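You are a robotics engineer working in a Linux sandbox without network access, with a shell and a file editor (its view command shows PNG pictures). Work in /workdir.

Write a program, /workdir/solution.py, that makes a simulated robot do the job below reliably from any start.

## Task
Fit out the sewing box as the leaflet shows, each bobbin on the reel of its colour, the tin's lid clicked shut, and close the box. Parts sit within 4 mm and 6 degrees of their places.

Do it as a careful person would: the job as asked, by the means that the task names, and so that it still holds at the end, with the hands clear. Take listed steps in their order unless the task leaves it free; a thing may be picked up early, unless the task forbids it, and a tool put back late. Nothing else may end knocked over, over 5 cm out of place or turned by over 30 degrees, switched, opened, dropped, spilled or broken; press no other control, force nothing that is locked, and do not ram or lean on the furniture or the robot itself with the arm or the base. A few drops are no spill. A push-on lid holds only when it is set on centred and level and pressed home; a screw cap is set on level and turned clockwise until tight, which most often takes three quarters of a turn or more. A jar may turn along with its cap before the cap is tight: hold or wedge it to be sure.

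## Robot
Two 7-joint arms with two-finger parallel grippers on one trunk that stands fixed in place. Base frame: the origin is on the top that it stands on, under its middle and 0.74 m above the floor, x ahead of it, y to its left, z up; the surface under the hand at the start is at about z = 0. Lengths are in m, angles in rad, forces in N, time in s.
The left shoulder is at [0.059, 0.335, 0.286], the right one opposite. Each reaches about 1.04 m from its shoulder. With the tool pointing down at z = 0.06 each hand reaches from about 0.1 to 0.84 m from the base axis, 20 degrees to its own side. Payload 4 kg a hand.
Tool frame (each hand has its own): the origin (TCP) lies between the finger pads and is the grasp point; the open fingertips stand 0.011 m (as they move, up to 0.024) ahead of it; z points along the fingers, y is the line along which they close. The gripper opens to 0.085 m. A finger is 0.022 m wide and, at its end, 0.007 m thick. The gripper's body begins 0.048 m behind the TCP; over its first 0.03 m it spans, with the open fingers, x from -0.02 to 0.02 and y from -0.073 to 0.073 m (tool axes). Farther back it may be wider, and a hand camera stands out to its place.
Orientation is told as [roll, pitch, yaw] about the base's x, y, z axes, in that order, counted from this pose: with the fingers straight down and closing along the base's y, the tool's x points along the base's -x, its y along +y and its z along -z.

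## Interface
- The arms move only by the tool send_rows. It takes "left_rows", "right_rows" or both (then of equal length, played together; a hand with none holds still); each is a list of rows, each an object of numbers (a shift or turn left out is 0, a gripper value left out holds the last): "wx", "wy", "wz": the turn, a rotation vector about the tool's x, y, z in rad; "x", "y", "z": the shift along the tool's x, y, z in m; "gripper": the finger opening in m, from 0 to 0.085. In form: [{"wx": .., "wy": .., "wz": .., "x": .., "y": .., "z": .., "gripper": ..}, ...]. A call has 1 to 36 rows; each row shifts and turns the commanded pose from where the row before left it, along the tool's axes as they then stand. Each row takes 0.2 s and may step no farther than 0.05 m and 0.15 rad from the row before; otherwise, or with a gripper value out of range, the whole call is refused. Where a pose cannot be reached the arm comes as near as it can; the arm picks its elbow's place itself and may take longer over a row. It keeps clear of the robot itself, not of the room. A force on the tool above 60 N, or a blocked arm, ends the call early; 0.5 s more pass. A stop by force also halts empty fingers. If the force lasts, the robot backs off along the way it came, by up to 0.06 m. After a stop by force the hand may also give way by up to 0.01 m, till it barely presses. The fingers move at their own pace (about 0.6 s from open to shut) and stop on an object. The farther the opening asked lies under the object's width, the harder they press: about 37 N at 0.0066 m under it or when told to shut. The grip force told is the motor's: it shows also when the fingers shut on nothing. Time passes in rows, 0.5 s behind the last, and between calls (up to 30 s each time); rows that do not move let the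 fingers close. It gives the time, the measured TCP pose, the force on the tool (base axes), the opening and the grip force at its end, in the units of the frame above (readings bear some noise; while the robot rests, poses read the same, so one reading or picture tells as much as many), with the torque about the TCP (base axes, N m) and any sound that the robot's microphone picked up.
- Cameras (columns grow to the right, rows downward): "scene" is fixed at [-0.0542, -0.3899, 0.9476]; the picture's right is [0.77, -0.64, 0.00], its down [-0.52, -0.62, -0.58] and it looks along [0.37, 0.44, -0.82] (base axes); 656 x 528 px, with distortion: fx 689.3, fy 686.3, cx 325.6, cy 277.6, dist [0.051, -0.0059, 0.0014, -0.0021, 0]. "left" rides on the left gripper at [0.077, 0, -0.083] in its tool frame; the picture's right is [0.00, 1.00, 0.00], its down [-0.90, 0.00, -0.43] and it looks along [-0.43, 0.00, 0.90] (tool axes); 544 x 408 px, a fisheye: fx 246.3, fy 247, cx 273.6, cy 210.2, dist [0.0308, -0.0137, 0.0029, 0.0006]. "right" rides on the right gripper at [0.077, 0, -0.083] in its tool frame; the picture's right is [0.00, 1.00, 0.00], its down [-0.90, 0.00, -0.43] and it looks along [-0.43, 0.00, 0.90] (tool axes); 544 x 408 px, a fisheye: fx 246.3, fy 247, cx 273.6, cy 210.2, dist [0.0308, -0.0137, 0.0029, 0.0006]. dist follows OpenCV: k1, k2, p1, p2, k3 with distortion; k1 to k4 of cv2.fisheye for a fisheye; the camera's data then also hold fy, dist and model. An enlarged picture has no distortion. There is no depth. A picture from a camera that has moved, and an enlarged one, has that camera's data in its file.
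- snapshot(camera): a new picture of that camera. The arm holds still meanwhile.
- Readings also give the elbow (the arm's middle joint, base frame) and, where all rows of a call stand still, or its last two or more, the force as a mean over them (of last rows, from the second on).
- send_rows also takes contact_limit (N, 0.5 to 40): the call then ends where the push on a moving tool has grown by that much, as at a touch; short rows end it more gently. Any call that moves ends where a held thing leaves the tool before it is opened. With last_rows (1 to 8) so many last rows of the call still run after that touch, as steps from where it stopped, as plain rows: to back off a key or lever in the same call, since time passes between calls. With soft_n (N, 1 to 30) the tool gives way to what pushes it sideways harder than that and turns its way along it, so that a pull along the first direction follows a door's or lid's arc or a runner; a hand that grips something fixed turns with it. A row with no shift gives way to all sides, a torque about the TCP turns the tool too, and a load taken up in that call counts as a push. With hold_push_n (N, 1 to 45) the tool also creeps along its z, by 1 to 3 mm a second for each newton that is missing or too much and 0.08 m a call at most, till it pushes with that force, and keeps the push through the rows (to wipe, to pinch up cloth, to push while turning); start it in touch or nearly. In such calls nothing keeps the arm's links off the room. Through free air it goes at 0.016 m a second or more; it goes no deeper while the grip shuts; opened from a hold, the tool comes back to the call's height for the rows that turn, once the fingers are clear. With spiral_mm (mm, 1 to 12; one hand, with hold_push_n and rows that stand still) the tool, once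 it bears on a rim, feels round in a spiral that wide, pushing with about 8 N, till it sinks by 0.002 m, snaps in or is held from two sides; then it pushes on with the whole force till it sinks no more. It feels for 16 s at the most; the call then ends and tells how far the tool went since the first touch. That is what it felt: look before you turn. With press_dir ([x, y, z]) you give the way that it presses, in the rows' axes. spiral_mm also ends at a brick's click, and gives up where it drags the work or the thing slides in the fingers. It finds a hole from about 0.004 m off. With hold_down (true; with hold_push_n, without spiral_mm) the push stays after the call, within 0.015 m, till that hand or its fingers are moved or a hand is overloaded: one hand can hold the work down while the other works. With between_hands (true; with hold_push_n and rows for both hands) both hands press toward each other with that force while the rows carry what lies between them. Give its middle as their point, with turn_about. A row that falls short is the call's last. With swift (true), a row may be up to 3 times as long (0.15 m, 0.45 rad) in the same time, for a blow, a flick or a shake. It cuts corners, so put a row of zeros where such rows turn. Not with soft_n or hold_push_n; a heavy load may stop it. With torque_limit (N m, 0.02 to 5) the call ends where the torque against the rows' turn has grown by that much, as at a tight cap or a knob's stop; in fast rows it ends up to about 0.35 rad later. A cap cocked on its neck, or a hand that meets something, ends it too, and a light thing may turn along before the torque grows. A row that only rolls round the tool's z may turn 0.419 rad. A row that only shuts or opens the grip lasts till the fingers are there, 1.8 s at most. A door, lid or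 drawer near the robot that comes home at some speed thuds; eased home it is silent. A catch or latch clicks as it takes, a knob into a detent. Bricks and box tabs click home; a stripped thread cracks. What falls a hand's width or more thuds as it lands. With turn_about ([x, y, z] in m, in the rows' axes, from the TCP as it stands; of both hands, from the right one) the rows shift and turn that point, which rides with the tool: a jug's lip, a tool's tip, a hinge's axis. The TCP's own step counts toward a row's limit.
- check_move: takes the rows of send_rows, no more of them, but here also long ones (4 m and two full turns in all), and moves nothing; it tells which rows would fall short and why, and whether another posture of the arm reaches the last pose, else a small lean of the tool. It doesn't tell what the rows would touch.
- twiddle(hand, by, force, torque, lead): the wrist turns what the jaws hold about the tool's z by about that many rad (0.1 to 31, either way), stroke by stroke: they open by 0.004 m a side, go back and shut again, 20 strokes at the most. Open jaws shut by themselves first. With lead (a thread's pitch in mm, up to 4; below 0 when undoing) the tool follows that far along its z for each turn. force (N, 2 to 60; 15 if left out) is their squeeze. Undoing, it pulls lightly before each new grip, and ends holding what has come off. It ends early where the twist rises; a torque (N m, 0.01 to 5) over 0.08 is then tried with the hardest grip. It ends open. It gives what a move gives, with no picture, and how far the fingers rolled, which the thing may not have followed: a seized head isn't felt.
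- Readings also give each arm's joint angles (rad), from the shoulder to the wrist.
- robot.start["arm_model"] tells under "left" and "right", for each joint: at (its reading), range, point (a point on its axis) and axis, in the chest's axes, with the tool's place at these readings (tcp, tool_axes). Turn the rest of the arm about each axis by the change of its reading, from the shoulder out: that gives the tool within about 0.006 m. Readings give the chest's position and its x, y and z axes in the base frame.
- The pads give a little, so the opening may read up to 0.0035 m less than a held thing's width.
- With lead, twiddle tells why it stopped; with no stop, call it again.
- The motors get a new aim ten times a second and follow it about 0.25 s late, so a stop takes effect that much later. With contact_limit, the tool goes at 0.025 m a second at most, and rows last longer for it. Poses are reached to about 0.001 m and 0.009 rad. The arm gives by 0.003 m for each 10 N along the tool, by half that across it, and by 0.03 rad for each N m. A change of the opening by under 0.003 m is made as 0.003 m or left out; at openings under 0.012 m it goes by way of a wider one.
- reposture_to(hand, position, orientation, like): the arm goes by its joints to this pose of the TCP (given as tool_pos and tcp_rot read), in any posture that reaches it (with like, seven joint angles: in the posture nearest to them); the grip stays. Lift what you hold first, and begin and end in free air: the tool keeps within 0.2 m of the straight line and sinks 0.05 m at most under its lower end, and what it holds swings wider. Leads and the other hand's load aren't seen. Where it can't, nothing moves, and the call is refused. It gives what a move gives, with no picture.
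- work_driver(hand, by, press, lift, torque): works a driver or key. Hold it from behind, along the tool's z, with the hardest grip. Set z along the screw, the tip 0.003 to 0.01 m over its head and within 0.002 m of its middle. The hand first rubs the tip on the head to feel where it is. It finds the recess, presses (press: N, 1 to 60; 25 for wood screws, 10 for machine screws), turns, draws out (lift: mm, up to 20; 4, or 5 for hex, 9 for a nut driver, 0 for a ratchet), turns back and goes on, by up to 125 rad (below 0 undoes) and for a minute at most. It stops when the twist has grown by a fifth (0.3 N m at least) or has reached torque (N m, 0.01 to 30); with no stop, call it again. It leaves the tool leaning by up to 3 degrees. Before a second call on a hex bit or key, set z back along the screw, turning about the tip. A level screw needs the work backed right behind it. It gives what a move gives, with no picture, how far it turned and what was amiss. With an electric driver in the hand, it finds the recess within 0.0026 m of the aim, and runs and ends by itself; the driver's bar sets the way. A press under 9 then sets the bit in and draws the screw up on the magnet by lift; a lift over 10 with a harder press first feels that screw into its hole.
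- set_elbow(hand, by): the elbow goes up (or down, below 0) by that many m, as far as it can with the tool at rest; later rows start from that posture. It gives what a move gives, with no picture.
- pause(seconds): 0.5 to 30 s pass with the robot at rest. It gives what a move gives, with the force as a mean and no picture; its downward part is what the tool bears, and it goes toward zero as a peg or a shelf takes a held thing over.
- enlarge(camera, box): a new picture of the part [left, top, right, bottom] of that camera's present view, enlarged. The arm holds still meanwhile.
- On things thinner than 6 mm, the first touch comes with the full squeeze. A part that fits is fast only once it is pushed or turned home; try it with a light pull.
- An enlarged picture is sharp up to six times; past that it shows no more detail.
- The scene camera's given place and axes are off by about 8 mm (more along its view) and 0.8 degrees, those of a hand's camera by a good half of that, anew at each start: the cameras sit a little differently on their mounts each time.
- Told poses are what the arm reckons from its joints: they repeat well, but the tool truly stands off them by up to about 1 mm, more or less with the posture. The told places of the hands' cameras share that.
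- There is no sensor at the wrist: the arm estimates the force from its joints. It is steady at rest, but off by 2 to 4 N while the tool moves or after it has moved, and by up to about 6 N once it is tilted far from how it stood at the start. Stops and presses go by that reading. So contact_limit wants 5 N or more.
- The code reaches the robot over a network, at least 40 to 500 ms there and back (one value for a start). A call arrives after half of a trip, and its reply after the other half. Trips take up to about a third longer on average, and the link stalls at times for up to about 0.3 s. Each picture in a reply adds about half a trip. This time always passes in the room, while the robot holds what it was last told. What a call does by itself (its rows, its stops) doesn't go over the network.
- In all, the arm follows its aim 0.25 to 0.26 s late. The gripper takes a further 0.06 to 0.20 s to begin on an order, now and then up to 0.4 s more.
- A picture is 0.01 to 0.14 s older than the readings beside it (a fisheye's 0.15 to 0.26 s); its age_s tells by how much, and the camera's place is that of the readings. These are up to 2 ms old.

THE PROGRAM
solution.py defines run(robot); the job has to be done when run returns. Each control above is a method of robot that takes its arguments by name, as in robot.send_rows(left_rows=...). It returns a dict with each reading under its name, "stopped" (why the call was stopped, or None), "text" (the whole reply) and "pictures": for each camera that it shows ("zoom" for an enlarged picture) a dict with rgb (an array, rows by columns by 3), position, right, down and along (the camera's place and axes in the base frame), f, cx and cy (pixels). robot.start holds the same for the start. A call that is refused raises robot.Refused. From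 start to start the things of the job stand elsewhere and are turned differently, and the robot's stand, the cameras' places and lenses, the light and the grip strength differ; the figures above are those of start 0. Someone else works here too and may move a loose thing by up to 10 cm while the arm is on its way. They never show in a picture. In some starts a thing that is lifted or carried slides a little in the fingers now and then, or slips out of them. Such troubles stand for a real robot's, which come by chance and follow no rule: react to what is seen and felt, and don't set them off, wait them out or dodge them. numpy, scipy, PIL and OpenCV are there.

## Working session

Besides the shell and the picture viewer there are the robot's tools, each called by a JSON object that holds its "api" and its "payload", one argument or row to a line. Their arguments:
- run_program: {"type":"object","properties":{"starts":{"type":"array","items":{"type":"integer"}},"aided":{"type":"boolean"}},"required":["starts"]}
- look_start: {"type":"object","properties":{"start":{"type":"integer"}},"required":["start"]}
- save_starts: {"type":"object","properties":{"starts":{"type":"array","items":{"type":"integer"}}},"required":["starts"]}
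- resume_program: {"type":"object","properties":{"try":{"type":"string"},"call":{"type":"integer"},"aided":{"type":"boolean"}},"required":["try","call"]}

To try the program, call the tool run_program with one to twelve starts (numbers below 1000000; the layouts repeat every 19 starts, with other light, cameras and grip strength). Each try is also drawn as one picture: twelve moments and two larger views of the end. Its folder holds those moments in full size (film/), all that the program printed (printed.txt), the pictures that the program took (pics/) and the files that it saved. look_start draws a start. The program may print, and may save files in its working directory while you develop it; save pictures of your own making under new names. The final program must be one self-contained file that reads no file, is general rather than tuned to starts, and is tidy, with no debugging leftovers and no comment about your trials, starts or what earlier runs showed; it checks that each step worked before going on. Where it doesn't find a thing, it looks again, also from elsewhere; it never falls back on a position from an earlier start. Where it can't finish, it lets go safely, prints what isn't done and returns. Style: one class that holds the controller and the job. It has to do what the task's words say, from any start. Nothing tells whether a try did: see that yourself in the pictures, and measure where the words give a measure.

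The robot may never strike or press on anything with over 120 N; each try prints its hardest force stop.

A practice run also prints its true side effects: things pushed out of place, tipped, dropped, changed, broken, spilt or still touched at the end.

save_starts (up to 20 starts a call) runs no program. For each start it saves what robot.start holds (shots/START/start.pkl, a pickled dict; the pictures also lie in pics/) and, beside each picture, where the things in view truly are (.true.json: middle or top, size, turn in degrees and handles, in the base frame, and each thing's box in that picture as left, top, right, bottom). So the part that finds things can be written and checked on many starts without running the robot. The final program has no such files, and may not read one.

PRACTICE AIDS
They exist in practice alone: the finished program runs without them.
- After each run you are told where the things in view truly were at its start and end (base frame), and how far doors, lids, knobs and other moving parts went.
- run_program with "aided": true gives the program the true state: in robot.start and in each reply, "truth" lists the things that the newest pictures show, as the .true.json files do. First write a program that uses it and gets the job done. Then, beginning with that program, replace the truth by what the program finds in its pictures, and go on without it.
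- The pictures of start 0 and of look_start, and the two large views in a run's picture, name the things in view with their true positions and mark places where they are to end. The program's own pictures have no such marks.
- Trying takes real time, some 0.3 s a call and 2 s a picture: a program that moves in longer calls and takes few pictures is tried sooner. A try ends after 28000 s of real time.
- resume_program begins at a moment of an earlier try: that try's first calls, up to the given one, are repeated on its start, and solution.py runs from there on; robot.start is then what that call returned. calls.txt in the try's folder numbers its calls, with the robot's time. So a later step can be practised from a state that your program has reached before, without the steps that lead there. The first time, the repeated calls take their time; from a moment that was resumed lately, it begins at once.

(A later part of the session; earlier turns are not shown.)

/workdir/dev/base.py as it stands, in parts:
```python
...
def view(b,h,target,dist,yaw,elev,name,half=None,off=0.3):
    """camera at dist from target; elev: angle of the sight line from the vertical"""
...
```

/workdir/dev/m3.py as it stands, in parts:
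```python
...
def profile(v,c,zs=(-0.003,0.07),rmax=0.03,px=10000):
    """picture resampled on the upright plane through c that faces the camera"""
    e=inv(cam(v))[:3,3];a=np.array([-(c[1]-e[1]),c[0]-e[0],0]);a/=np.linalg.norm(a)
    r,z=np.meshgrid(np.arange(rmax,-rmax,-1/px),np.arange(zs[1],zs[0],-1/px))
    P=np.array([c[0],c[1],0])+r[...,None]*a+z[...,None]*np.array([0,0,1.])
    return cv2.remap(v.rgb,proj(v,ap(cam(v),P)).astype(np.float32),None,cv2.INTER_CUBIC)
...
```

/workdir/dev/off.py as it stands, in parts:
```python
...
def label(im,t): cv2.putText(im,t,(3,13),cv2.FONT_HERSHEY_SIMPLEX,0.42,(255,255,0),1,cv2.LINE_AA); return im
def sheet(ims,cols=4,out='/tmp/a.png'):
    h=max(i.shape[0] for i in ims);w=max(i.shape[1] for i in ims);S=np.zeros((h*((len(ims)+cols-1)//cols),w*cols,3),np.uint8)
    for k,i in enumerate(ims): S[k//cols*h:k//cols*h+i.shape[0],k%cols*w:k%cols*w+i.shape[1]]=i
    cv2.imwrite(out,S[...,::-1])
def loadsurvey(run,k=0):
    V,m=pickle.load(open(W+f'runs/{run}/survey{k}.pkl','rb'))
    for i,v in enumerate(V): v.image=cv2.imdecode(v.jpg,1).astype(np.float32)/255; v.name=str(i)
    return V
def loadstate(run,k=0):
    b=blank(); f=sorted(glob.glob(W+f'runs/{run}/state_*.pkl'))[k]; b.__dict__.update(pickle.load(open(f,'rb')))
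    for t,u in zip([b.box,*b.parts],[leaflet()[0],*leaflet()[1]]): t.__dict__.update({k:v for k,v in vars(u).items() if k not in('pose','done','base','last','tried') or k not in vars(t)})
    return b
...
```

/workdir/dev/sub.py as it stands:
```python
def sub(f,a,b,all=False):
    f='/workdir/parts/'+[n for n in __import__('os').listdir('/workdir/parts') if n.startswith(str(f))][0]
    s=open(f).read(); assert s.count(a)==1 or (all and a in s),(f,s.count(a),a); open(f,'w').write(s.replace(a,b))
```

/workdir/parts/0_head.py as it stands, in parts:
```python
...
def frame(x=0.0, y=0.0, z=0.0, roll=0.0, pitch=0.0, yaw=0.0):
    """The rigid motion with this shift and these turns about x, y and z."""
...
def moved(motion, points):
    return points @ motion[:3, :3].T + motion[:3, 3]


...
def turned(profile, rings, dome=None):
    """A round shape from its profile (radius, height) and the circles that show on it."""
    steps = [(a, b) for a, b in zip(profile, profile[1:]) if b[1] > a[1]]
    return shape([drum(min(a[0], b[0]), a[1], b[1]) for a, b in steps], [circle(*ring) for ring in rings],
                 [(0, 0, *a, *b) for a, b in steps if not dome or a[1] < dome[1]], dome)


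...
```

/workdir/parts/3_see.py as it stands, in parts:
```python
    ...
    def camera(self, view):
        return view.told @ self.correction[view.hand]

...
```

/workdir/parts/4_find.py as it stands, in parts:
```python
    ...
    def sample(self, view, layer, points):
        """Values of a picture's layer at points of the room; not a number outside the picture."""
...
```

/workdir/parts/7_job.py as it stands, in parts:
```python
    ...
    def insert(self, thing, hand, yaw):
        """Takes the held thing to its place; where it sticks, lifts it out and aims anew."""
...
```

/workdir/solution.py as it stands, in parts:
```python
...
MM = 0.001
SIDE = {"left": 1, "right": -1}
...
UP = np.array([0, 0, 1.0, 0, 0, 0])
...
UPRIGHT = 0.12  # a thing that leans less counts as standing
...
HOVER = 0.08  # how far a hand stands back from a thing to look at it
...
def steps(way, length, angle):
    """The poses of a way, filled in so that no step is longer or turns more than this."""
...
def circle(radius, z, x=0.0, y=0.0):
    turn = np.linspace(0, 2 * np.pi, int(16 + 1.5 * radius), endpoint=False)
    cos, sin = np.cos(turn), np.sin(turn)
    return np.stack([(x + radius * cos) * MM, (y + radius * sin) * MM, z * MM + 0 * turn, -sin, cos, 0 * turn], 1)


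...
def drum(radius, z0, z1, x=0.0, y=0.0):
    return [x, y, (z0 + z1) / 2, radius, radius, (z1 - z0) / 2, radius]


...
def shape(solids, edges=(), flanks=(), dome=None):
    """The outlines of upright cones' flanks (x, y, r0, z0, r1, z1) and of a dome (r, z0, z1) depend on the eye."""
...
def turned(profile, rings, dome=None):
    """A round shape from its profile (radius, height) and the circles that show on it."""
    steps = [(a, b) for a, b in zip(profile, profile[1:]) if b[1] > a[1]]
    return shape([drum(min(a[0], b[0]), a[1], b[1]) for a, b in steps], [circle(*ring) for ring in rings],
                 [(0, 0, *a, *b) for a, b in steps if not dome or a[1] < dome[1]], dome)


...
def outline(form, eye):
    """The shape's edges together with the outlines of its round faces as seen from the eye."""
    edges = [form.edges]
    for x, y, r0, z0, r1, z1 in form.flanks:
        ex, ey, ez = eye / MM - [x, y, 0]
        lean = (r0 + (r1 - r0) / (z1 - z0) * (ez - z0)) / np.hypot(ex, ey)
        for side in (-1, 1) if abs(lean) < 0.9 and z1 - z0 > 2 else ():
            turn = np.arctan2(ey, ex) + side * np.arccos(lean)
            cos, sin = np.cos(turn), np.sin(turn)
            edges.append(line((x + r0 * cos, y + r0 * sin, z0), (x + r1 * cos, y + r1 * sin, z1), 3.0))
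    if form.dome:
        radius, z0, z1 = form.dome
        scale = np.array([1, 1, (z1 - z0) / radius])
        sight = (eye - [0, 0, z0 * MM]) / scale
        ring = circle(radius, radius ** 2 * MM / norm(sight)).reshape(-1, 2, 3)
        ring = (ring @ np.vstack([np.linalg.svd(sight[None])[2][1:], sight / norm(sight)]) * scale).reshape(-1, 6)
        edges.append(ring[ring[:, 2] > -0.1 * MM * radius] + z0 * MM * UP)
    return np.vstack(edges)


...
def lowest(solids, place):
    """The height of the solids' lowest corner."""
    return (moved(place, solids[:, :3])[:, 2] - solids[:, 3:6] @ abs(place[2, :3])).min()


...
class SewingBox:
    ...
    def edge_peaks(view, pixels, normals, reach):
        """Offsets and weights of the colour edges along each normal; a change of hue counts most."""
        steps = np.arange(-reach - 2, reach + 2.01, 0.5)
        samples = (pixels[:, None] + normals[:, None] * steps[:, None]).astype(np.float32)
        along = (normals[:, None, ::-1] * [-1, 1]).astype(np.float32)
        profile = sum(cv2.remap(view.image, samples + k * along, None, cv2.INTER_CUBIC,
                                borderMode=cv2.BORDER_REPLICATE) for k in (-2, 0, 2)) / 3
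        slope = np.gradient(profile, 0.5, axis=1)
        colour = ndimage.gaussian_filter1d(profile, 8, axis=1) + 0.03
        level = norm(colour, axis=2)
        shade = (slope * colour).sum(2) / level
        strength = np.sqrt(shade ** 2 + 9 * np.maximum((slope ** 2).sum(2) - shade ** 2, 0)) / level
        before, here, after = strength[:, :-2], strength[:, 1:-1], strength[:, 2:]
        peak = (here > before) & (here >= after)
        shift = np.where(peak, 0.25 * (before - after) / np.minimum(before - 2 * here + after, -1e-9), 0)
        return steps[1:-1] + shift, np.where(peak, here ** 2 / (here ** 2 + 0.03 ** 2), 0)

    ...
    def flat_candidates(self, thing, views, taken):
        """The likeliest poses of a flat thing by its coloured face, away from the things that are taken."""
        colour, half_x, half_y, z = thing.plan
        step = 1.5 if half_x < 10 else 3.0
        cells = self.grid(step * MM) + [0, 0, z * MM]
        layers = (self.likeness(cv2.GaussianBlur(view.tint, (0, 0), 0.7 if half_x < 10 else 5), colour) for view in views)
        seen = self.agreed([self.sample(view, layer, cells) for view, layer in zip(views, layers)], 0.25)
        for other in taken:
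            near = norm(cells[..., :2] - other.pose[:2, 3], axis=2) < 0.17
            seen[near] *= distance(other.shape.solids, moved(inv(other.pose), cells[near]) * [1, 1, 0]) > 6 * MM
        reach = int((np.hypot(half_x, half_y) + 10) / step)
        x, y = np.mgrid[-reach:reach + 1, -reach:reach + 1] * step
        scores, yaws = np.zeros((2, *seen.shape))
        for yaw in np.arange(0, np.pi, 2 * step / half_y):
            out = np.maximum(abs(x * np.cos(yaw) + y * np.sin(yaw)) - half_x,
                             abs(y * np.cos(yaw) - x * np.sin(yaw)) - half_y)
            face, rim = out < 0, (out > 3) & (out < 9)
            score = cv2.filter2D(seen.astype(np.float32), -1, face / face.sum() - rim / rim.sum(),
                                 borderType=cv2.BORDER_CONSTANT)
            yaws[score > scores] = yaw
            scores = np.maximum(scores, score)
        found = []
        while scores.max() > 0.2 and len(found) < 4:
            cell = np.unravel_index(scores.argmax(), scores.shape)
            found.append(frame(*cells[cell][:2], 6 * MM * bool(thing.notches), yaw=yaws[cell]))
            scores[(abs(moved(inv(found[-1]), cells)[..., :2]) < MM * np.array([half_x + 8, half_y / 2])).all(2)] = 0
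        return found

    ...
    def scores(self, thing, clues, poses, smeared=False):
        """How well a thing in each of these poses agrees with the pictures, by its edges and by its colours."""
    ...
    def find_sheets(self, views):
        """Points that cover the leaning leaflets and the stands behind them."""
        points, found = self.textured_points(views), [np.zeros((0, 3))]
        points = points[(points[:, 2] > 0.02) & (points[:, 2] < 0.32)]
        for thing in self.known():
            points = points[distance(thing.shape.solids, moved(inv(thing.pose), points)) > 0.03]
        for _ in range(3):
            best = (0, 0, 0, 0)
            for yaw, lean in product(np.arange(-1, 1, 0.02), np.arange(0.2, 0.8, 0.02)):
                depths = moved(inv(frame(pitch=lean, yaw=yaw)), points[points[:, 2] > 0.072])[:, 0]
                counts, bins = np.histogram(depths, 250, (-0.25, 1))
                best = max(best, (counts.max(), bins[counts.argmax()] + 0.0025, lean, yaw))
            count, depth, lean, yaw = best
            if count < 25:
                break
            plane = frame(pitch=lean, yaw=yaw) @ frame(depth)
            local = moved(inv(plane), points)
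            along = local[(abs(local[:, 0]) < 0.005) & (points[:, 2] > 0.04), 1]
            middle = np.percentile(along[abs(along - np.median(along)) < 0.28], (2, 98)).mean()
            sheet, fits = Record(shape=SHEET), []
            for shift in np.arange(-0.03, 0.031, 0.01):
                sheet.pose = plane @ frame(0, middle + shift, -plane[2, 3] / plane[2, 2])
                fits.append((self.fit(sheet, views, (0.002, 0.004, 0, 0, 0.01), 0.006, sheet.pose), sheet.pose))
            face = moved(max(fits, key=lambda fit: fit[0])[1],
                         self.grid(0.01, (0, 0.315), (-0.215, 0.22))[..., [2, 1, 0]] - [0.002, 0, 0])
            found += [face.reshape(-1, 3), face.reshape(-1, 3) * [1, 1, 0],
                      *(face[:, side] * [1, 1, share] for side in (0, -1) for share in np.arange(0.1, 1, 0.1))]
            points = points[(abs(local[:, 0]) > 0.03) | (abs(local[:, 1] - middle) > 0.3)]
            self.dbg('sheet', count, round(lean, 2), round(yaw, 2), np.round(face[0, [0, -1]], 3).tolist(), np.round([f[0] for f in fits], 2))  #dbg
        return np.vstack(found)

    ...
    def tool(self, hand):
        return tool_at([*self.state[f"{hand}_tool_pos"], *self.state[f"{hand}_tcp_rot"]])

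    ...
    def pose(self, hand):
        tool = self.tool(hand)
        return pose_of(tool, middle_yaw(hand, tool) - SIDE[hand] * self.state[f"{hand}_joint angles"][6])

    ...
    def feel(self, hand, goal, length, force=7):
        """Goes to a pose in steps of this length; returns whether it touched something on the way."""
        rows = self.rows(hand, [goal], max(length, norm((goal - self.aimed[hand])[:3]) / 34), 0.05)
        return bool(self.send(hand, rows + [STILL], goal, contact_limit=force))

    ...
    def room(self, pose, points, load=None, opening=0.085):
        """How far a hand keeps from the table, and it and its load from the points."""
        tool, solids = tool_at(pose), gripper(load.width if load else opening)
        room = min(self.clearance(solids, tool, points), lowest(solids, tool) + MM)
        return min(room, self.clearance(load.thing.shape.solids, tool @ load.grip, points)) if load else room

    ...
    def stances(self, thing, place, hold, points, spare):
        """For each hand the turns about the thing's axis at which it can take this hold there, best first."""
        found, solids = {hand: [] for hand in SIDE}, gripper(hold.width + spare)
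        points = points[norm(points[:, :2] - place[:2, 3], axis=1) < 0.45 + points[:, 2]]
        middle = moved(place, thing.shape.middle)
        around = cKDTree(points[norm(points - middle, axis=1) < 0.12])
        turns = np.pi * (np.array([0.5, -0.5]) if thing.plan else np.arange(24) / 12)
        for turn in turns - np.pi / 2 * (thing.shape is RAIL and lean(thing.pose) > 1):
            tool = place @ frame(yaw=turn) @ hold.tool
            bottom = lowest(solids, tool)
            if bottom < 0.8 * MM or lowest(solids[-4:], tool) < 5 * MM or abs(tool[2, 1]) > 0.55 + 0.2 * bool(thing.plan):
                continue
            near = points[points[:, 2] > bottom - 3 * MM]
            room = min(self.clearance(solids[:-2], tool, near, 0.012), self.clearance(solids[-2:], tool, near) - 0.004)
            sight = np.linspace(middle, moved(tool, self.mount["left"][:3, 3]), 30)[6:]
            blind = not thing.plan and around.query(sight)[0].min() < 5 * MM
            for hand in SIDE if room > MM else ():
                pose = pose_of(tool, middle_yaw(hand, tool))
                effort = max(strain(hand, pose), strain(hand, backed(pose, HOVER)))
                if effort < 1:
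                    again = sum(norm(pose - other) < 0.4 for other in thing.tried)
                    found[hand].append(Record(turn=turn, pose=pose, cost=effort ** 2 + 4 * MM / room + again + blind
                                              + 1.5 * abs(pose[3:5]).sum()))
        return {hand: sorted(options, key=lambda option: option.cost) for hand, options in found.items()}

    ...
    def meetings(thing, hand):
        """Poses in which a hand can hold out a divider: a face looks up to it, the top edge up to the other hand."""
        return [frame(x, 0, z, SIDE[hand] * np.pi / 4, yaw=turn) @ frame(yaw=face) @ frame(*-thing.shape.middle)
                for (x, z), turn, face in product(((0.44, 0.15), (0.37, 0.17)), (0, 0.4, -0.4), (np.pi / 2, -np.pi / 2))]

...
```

```bash
cd /workdir; cat build.py; python3 build.py final; python3 -m pyflakes solution.py 2>&1 | head; awk 'length>120 {print NR": "length": "$0}' solution.py; python3 - <<'E'
import ast,re
src=open('/workdir/solution.py').read()
t=ast.parse(src)
names=[]
for n in t.body:
    if isinstance(n,ast.Assign):
        for x in ast.walk(n.targets[0]):
            if isinstance(x,ast.Name): names.append(x.id)
    elif isinstance(n,ast.FunctionDef): names.append(n.name)
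    elif isinstance(n,ast.ClassDef):
        names+= [m.name for m in n.body if isinstance(m,ast.FunctionDef)]
    elif isinstance(n,(ast.Import,ast.ImportFrom)):
        names+=[a.asname or a.name for a in n.names]
for nm in names:
    if len(re.findall(r'\b'+nm+r'\b',src))<2: print('unused',nm)
top=set(n.name for n in t.body if isinstance(n,ast.FunctionDef))
for f in ast.walk(t):
    if isinstance(f,ast.FunctionDef):
        st={x.id for x in ast.walk(f) if isinstance(x,ast.Name) and isinstance(x.ctx,ast.Store)}|{a.arg for a in f.args.args}
        ld={x.id for x in ast.walk(f) if isinstance(x,ast.Name) and isinstance(x.ctx,ast.Load)}
        if st&top: print('shadow',f.name,st&top)
        if st-ld-{'_','self'}: print('unused local',f.name,st-ld-{'_','self'})
E
```

```text
"""python3 build.py [final] [resume=STATE.pkl] -> solution.py"""
import glob,sys,re
src=''.join(open(f).read() for f in sorted(glob.glob('/workdir/parts/*.py')))
if 'final' in sys.argv:
    out=[];dedent=None
    for l in src.split('\n'):
        ind=len(l)-len(l.lstrip())
        if dedent is not None:
            if l.strip() and ind<=dedent: dedent=None
            elif l.strip(): l=l[4:]
        if l.endswith('#dbg'):
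            if l.split('  #dbg')[0].rstrip().endswith(':'): dedent=ind
            continue
        if l!='#DBGMETHOD': out.append(l)
    src='\n'.join(out)
else:
    res=[a[7:] for a in sys.argv if a.startswith('resume=')]
    src=src.replace('#DBGMETHOD\n',open('/workdir/dev/dbg.txt').read())+'\nRESUME = '+(repr(open(res[0],'rb').read()) if res else 'None')+'\n'
compile(src,'solution.py','exec')
open('/workdir/solution.py','w').write(src); print(src.count('\n'),'lines')
1800 lines
python3.13: No module named pyflakes
327: 124: THIMBLE = turned([(9.6, 0), (9.6, 2), (8.9, 4), (7.9, 17.5), (5, 21.4)], [(9.6, 0), (7.6, 0), (5.4, 21.4)], (8, 17.5, 22.5))
629: 122:         layers = (self.likeness(cv2.GaussianBlur(view.tint, (0, 0), 0.7 if half_x < 10 else 5), colour) for view in views)
781: 126:             guesses = np.vstack([kept, young + spread * random.normal(size=young.shape) * (random.random(young.shape) < 0.5)])
1047: 121:         """Points that cover all that a hand must keep clear of; for a given hand also the other one, if it is loaded."""
1128: 122:             if bottom < 0.8 * MM or lowest(solids[-4:], tool) < 5 * MM or abs(tool[2, 1]) > 0.55 + 0.2 * bool(thing.plan):
1214: 121:                 for (x, z), turn, face in product(((0.44, 0.15), (0.37, 0.17)), (0, 0.4, -0.4), (np.pi / 2, -np.pi / 2))]
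1289: 122:         clear = (option for option in sorted(found, key=lambda option: option[0]) if self.room(option[2], points) > 0.012)
1338: 121:             colours = {other.name: self.scores(other, clue, thing.pose[None])[1, 0] for other, clue in zip(alike, clues)}
1343: 125:                 fits.append((support * colours[thing.name] ** 0.25 + 0.04 * (lean(thing.pose) < UPRIGHT), shown, thing.pose))
1623: 121:             crowded = np.exp(-around.query(cover[::3, None, :2] + np.linspace(way[:2] / 5, way[:2], 5))[0] / 0.01).mean()
1629: 126:                 found += [(20 * crowded + effort ** 2 + again, hand, [pose + HOVER * UP, pose, pose + way])] * int(effort < 1)
1772: 127:             self.feel(held.hand, self.aimed[held.hand] - moved(held.thing.pose, held.thing.shape.hull)[:, 2].min() * UP, 0.003)
unused __init__
shadow turned {'steps'}
shadow outline {'lean'}
shadow edge_peaks {'steps'}
shadow find_sheets {'lean'}
```

```bash
cd /workdir; python3 - <<'E'
import sys; sys.path.insert(0,'dev')
from sub import sub
sub(1,'''THIMBLE = turned([(9.6, 0), (9.6, 2), (8.9, 4), (7.9, 17.5), (5, 21.4)], [(9.6, 0), (7.6, 0), (5.4, 21.4)], (8, 17.5, 22.5))''',
'''THIMBLE = turned([(9.6, 0), (9.6, 2), (8.9, 4), (7.9, 17.5), (5, 21.4)],
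                 [(9.6, 0), (7.6, 0), (5.4, 21.4)], (8, 17.5, 22.5))''')
sub(1,'''NEEDLE_CASE = turned([(8.9, 0), (8.9, 51.5), (6, 55.3), (2, 57.3)], [(8.9, 0), (8.9, 37), (8.9, 41)], (8.9, 51.5, 57.5))''',
'''NEEDLE_CASE = turned([(8.9, 0), (8.9, 51.5), (6, 55.3), (2, 57.3)],
                     [(8.9, 0), (8.9, 37), (8.9, 41)], (8.9, 51.5, 57.5))''')
E
grep -n "def turned" parts/*.py; grep -n "^PEGS" parts/*.py; ls shots | head -30 | tr '\n' ' '; ls shots/3/pics
```

```text
parts/0_head.py:160:def turned(profile, rings, dome=None):
parts/1_shapes.py:1:PEGS = (90, 45, 0, -45, -90)
0 1 10 11 12 13 14 15 16 17 18 2 3 4 5 6 7 8 9 000_left.json
000_left.png
000_left.true.json
000_right.json
000_right.png
000_right.true.json
000_scene.json
000_scene.png
000_scene.true.json
```

View /workdir/runs/026_start33/film.png

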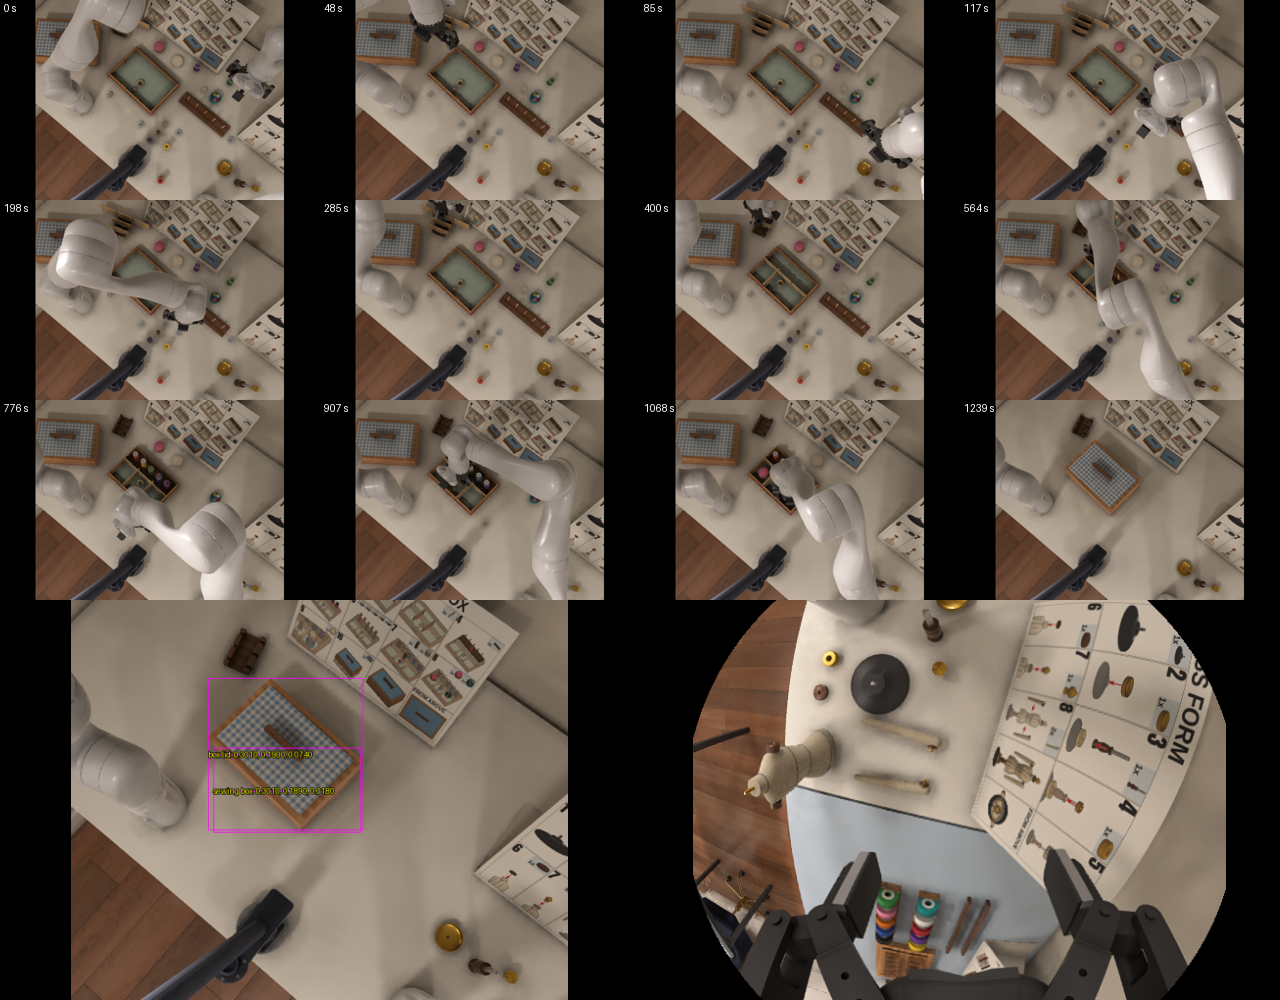

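```bash
cd /workdir; cat dev/off.py | head -50; grep -h sheet runs/026_start33/log.txt; ls -d runs/0{17,18,19,2}*_start* | tr '\n' ' ' | sed 's#runs/##g'
```

```text
"""offline harness: builds the class from parts and loads saved survey pictures"""
import pickle,glob,json,os,sys,time
import numpy as np, cv2
W='/workdir/'
def source():
    s=''
    for f in sorted(glob.glob(W+'parts/*.py')):
        t=open(f).read()
        if os.path.basename(f).startswith('3_') and 'class SewingBox' not in s: s+='class SewingBox:\n'
        s+=t
    return s
exec(compile(source(),'core','exec'))
MOUNT=frame(0.077,0,-0.083); c,s_=0.9022,0.4314; MOUNT[:3,:3]=Rotation.from_matrix(np.array([[0,1,0],[-c,0,-s_],[-s_,0,c]]).T).as_matrix()
def blank():
    b=SewingBox.__new__(SewingBox); b.mount={h:MOUNT for h in SIDE}; b.correction={h:np.eye(4) for h in SIDE}; b.opening=lambda h:0.085; b.box,b.parts=leaflet(); b.white,b.gauge={},[]; b.sheets=b.racks=b.clutter=np.zeros((0,3)); b.held=None; b.dbg=lambda k,*a:(k!='fit') and print(k,*a); return b
def loadv(b,path,hand=None):
    p=pickle.load(open(path,'rb')); n=os.path.basename(path)[:-4]; v=b.make_view(hand or ('left' if n[0]=='l' else 'right'),p); v.name=n; v.rgb=p['rgb']; return v
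def survey(b,run): return [loadv(b,f) for f in sorted(glob.glob(W+f'runs/{run}/[lr][0-9][ab].pkl'))]
def truth(n):
    out={}
    for f in glob.glob(W+f'shots/{n%19}/pics/*.true.json'):
        t=json.load(open(f)); 
        for o in (t if isinstance(t,list) else t.get('things',t)): out[(o['name'],tuple(o['centre']))]=o
    return list(out.values())
def overlay(b,v,items,crop=None,size=400):
    im=v.rgb if hasattr(v,'rgb') else (v.image*255).astype(np.uint8); pts=[]
    for form,pose,others in items:
        e=b.visible_edges(v,form,pose,others); pts.append(b.project(v,moved(inv(b.camera(v))@pose,e[:,:3]))[0])
    pts=np.vstack(pts)
    if crop and len(pts): lo,hi=pts.min(0)-crop,pts.max(0)+crop
    else: lo,hi=np.zeros(2),np.array(im.shape[1::-1],float)
    s=size/max(hi-lo); o=cv2.warpAffine(im,np.array([[s,0,-lo[0]*s],[0,s,-lo[1]*s]]),(size,size),flags=cv2.INTER_CUBIC)
    o=np.clip(o*(200/max(np.percentile(o,95),60)),0,255).astype(np.uint8)
    for u in (pts-lo)*s: cv2.circle(o,(int(u[0]*16),int(u[1]*16)),12,(0,255,255),-1,cv2.LINE_AA,4)
    return np.ascontiguousarray(o[::-1,::-1])
def label(im,t): cv2.putText(im,t,(3,13),cv2.FONT_HERSHEY_SIMPLEX,0.42,(255,255,0),1,cv2.LINE_AA); return im
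def sheet(ims,cols=4,out='/tmp/a.png'):
    h=max(i.shape[0] for i in ims);w=max(i.shape[1] for i in ims);S=np.zeros((h*((len(ims)+cols-1)//cols),w*cols,3),np.uint8)
    for k,i in enumerate(ims): S[k//cols*h:k//cols*h+i.shape[0],k%cols*w:k%cols*w+i.shape[1]]=i
    cv2.imwrite(out,S[...,::-1])
def loadsurvey(run,k=0):
    V,m=pickle.load(open(W+f'runs/{run}/survey{k}.pkl','rb'))
    for i,v in enumerate(V): v.image=cv2.imdecode(v.jpg,1).astype(np.float32)/255; v.name=str(i)
    return V
def loadstate(run,k=0):
    b=blank(); f=sorted(glob.glob(W+f'runs/{run}/state_*.pkl'))[k]; b.__dict__.update(pickle.load(open(f,'rb')))
    for t,u in zip([b.box,*b.parts],[leaflet()[0],*leaflet()[1]]): t.__dict__.update({k:v for k,v in vars(u).items() if k not in('pose','done','base','last','tried') or k not in vars(t)})
    return b
def loadpic(b,run,n,hand,opening=0.085):
    from PIL import Image
  sheet 784 0.54 0.0 [[0.525, -0.044, -0.002], [0.525, 0.386, -0.002]] [0.6  0.66 0.78 0.66 0.66 0.56 0.56]
  sheet 168 0.54 0.0 [[0.353, -0.69, -0.001], [0.353, -0.26, -0.001]] [0.45 0.61 0.61 0.74 0.62 0.44 0.41]
017_start1 017_start13 017_start14 017_start3 017_start6 017_start9 018_start6 019_start6 020_start1 020_start15 020_start16 020_start17 020_start3 020_start9 021_start18 021_start19 021_start21 021_start22 021_start23 021_start24 021_start26 021_start27 021_start29 021_start3 021_start30 021_start31 022_start30 024_start37 024_start38 024_start40 024_start41 024_start42 024_start44 025_start37 026_start28 026_start32 026_start33 026_start34 026_start56 026_start63 
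```

```bash
cd /workdir; cat > dev/t56.py <<'E'
exec(open('/workdir/dev/off.py').read())
import re
runs={}
for r in sorted(glob.glob(W+'runs/0[12]*_start*')):
    if os.path.exists(r+'/survey0.pkl') and os.path.exists(r+'/log.txt') and 'sheet' in open(r+'/log.txt').read():
        runs[int(r.split('start')[-1])%19]=os.path.basename(r)
ims=[]
for lay,run in sorted(runs.items()):
    try:
        b=loadstate(run,0); V=loadsurvey(run,0)
    except Exception as e:
        print(run,e); continue
    ls=[re.match(r'\s*sheet (\d+) (\S+) (\S+) (\[\[.*\]\])',l) for l in open(W+f'runs/{run}/log.txt')]
    m=max((x for x in ls if x),key=lambda x:eval(x[4])[1][1])
    ln,yaw,c=float(m[2]),float(m[3]),np.array(eval(m[4]))
    P=frame(*c.mean(0),pitch=ln,yaw=yaw)
    v_,u_=np.mgrid[0.30:0:-0.001,0.21:-0.21:-0.001]
    pts=moved(P,np.dstack([0*u_,u_,v_]))
    best=np.zeros(u_.shape); out=np.zeros((*u_.shape,3))
    for v in V:
        cam=b.camera(v); s=b.sample(v,v.image,pts); d=pts-cam[:3,3]
        q=np.where(np.isfinite(s[...,0]),abs(d@P[:3,0])/norm(d,axis=2)**3,0)
        out[q>best]=s[q>best]; best=np.maximum(best,q)
    out=np.clip(out*220/np.percentile(out,90),0,255).astype(np.uint8)
    ims.append(label(np.ascontiguousarray(out),f'{lay} {run}'))
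print(sorted(runs)); sheet(ims,4)
E
python3 dev/t56.py
```

```text
[0, 1, 2, 3, 4, 5, 6, 7, 8, 9, 10, 11, 12, 13, 14, 15, 16, 17, 18]
```

View /tmp/a.png

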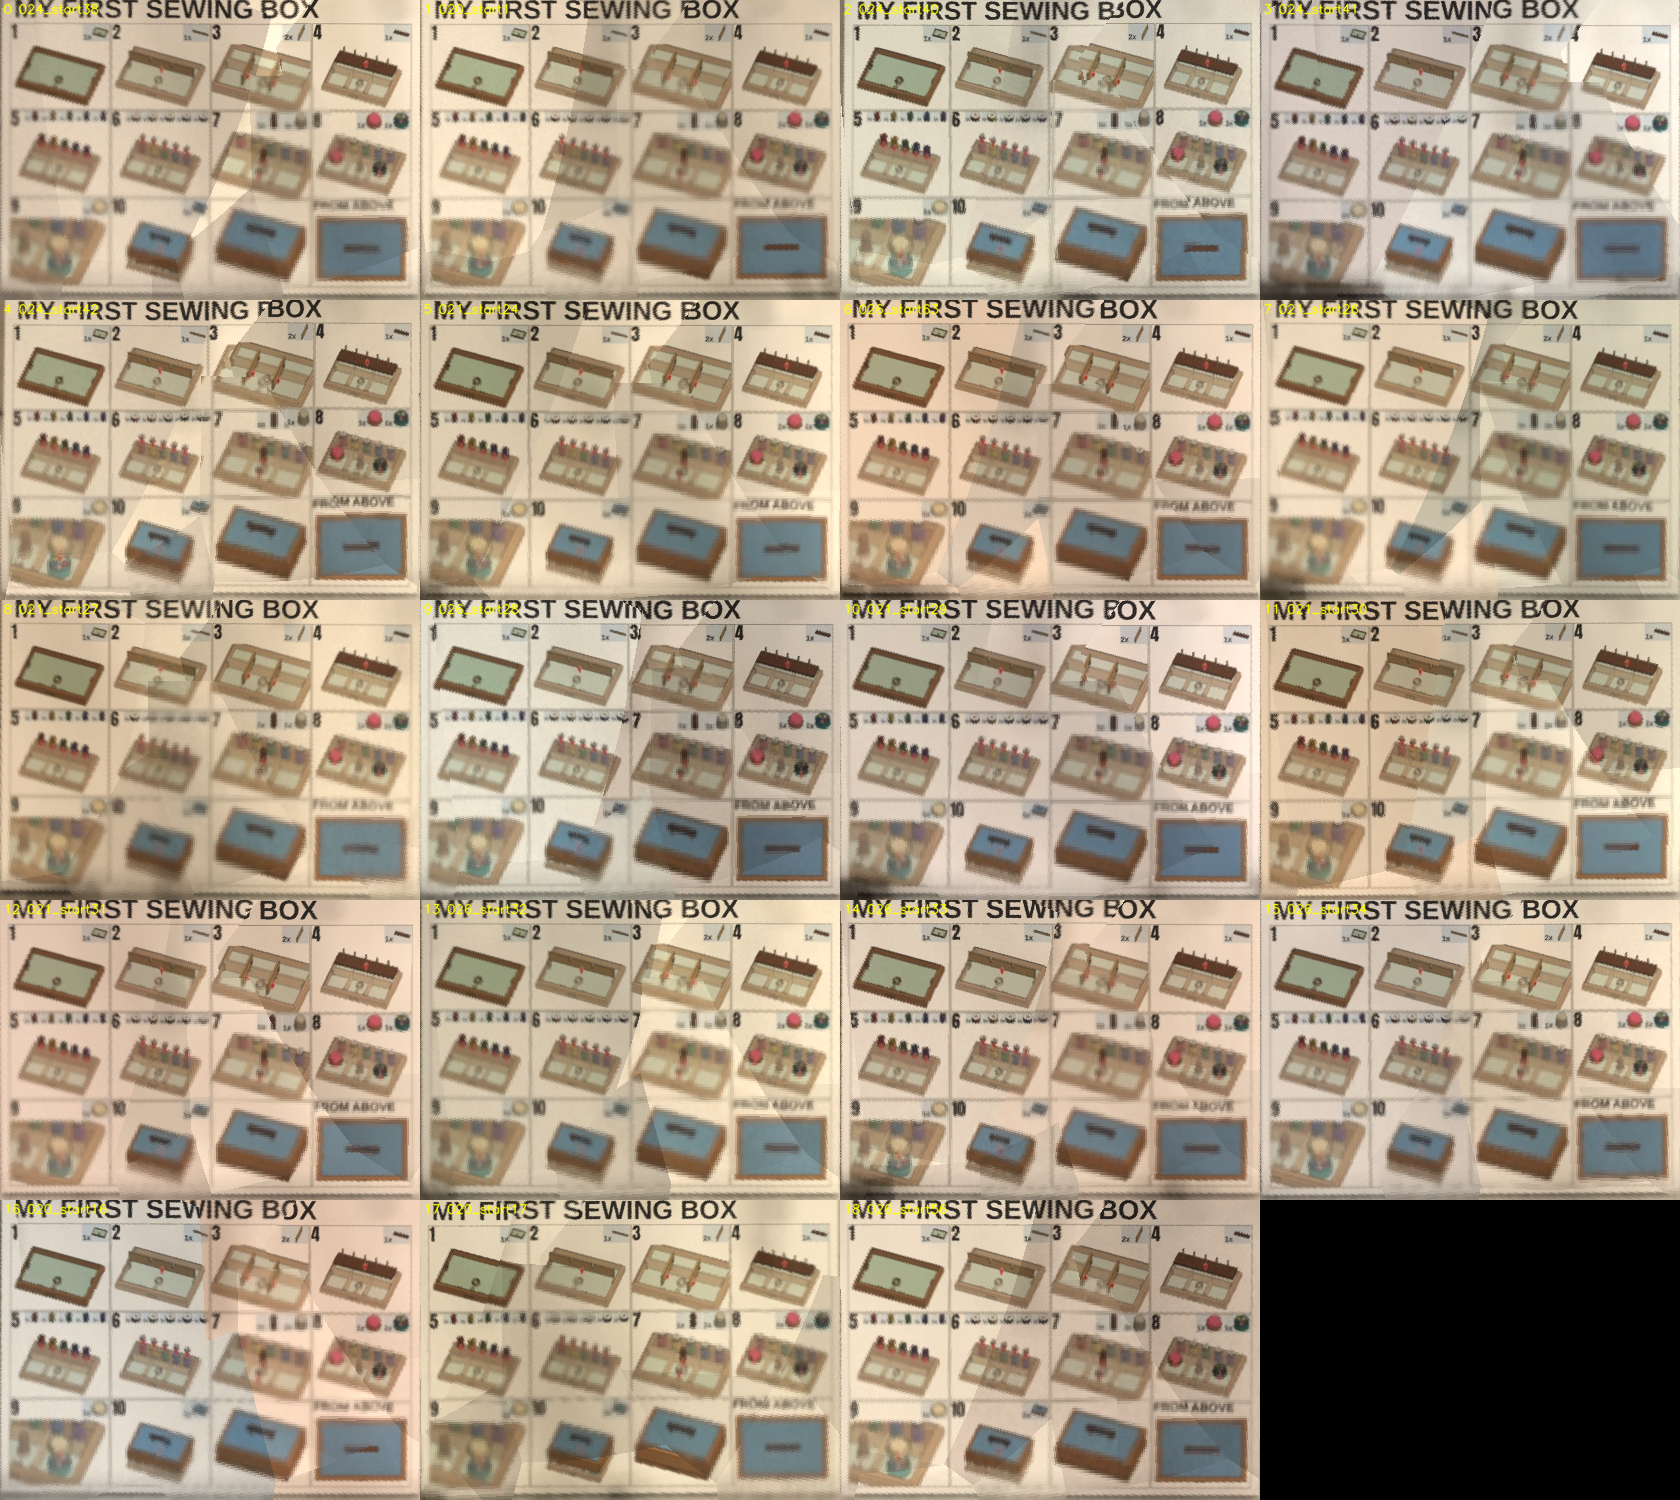

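```bash
cd /workdir; python3 - <<'E'
import sys; sys.path.insert(0,'dev')
from sub import sub
sub(0,'''    steps = [(a, b) for a, b in zip(profile, profile[1:]) if b[1] > a[1]]
    return shape([drum(min(a[0], b[0]), a[1], b[1]) for a, b in steps], [circle(*ring) for ring in rings],
                 [(0, 0, *a, *b) for a, b in steps if not dome or a[1] < dome[1]], dome)''',
'''    bands = [(a, b) for a, b in zip(profile, profile[1:]) if b[1] > a[1]]
    return shape([drum(min(a[0], b[0]), a[1], b[1]) for a, b in bands], [circle(*ring) for ring in rings],
                 [(0, 0, *a, *b) for a, b in bands if not dome or a[1] < dome[1]], dome)''')
sub(0,'''        lean = (r0 + (r1 - r0) / (z1 - z0) * (ez - z0)) / np.hypot(ex, ey)
        for side in (-1, 1) if abs(lean) < 0.9 and z1 - z0 > 2 else ():
            turn = np.arctan2(ey, ex) + side * np.arccos(lean)''',
'''        nearness = (r0 + (r1 - r0) / (z1 - z0) * (ez - z0)) / np.hypot(ex, ey)
        for side in (-1, 1) if abs(nearness) < 0.9 and z1 - z0 > 2 else ():
            turn = np.arctan2(ey, ex) + side * np.arccos(nearness)''')
sub(3,'''        steps = np.arange(-reach - 2, reach + 2.01, 0.5)
        samples = (pixels[:, None] + normals[:, None] * steps[:, None]).astype(np.float32)''',
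'''        offsets = np.arange(-reach - 2, reach + 2.01, 0.5)
        samples = (pixels[:, None] + normals[:, None] * offsets[:, None]).astype(np.float32)''')
sub(3,'return steps[1:-1] + shift,','return offsets[1:-1] + shift,')
sub(4,'''            for yaw, lean in product(np.arange(-1, 1, 0.02), np.arange(0.2, 0.8, 0.02)):
                depths = moved(inv(frame(pitch=lean, yaw=yaw)), points[points[:, 2] > 0.072])[:, 0]
                counts, bins = np.histogram(depths, 250, (-0.25, 1))
                best = max(best, (counts.max(), bins[counts.argmax()] + 0.0025, lean, yaw))
            count, depth, lean, yaw = best
            if count < 25:
                break
            plane = frame(pitch=lean, yaw=yaw) @ frame(depth)''',
'''            for yaw, pitch in product(np.arange(-1, 1, 0.02), np.arange(0.2, 0.8, 0.02)):
                depths = moved(inv(frame(pitch=pitch, yaw=yaw)), points[points[:, 2] > 0.072])[:, 0]
                counts, bins = np.histogram(depths, 250, (-0.25, 1))
                best = max(best, (counts.max(), bins[counts.argmax()] + 0.0025, pitch, yaw))
            count, depth, pitch, yaw = best
            if count < 25:
                break
            plane = frame(pitch=pitch, yaw=yaw) @ frame(depth)''')
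sub(4,"count, round(lean, 2), round(yaw, 2)","count, round(pitch, 2), round(yaw, 2)")
sub(4,'''        step = 1.5 if half_x < 10 else 3.0
''','''        step, blur = (1.5, 0.7) if half_x < 10 else (3.0, 5)
''')
sub(4,"cv2.GaussianBlur(view.tint, (0, 0), 0.7 if half_x < 10 else 5)","cv2.GaussianBlur(view.tint, (0, 0), blur)")
sub(4,'''            guesses = np.vstack([kept, young + spread * random.normal(size=young.shape) * (random.random(young.shape) < 0.5)])''',
'''            young += spread * random.normal(size=young.shape) * (random.random(young.shape) < 0.5)
            guesses = np.vstack([kept, young])''')
sub(6,'"""Points that cover all that a hand must keep clear of; for a given hand also the other one, if it is loaded."""',
'"""Points that cover all that a hand must keep clear of; for a given hand also the other, if that is loaded."""')
sub(6,'''            bottom = lowest(solids, tool)
            if bottom < 0.8 * MM or lowest(solids[-4:], tool) < 5 * MM or abs(tool[2, 1]) > 0.55 + 0.2 * bool(thing.plan):
''','''            bottom, askew = lowest(solids, tool), abs(tool[2, 1]) > 0.55 + 0.2 * bool(thing.plan)
            if askew or bottom < 0.8 * MM or lowest(solids[-4:], tool) < 5 * MM:
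''')
sub(6,'''        return [frame(x, 0, z, SIDE[hand] * np.pi / 4, yaw=turn) @ frame(yaw=face) @ frame(*-thing.shape.middle)
                for (x, z), turn, face in product(((0.44, 0.15), (0.37, 0.17)), (0, 0.4, -0.4), (np.pi / 2, -np.pi / 2))]''',
'''        spots, turns, faces = ((0.44, 0.15), (0.37, 0.17)), (0, 0.4, -0.4), (np.pi / 2, -np.pi / 2)
        return [frame(x, 0, z, SIDE[hand] * np.pi / 4, yaw=turn) @ frame(yaw=face) @ frame(*-thing.shape.middle)
                for (x, z), turn, face in product(spots, turns, faces)]''')
sub(7,'''        clear = (option for option in sorted(found, key=lambda option: option[0]) if self.room(option[2], points) > 0.012)
''','''        found.sort(key=lambda option: option[0])
        clear = (option for option in found if self.room(option[2], points) > 0.012)
''')
sub(7,'''            colours = {other.name: self.scores(other, clue, thing.pose[None])[1, 0] for other, clue in zip(alike, clues)}
''','''            colours = {other.name: self.scores(other, clue, thing.pose[None])[1, 0]
                       for other, clue in zip(alike, clues)}
''')
sub(7,'''                fits.append((support * colours[thing.name] ** 0.25 + 0.04 * (lean(thing.pose) < UPRIGHT), shown, thing.pose))
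''','''                merit = support * colours[thing.name] ** 0.25 + 0.04 * (lean(thing.pose) < UPRIGHT)
                fits.append((merit, shown, thing.pose))
''')
sub(7,'''            crowded = np.exp(-around.query(cover[::3, None, :2] + np.linspace(way[:2] / 5, way[:2], 5))[0] / 0.01).mean()
''','''            gaps = around.query(cover[::3, None, :2] + np.linspace(way[:2] / 5, way[:2], 5))[0]
            crowded = np.exp(-gaps / 0.01).mean()
''')
sub(7,'''                found += [(20 * crowded + effort ** 2 + again, hand, [pose + HOVER * UP, pose, pose + way])] * int(effort < 1)
''','''                if effort < 1:
                    found.append((20 * crowded + effort ** 2 + again, hand, [pose + HOVER * UP, pose, pose + way]))
''')
sub(7,'''            self.feel(held.hand, self.aimed[held.hand] - moved(held.thing.pose, held.thing.shape.hull)[:, 2].min() * UP, 0.003)
''','''            height = moved(held.thing.pose, held.thing.shape.hull)[:, 2].min()
            self.feel(held.hand, self.aimed[held.hand] - height * UP, 0.003)
''')
E
python3 build.py final; awk 'length>120 {print NR": "length": "$0}' solution.py; grep -n -i -E 'dbg|resume|pickle|open\(' solution.py; python3 build.py
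```

```text
1810 lines
1903 lines
```

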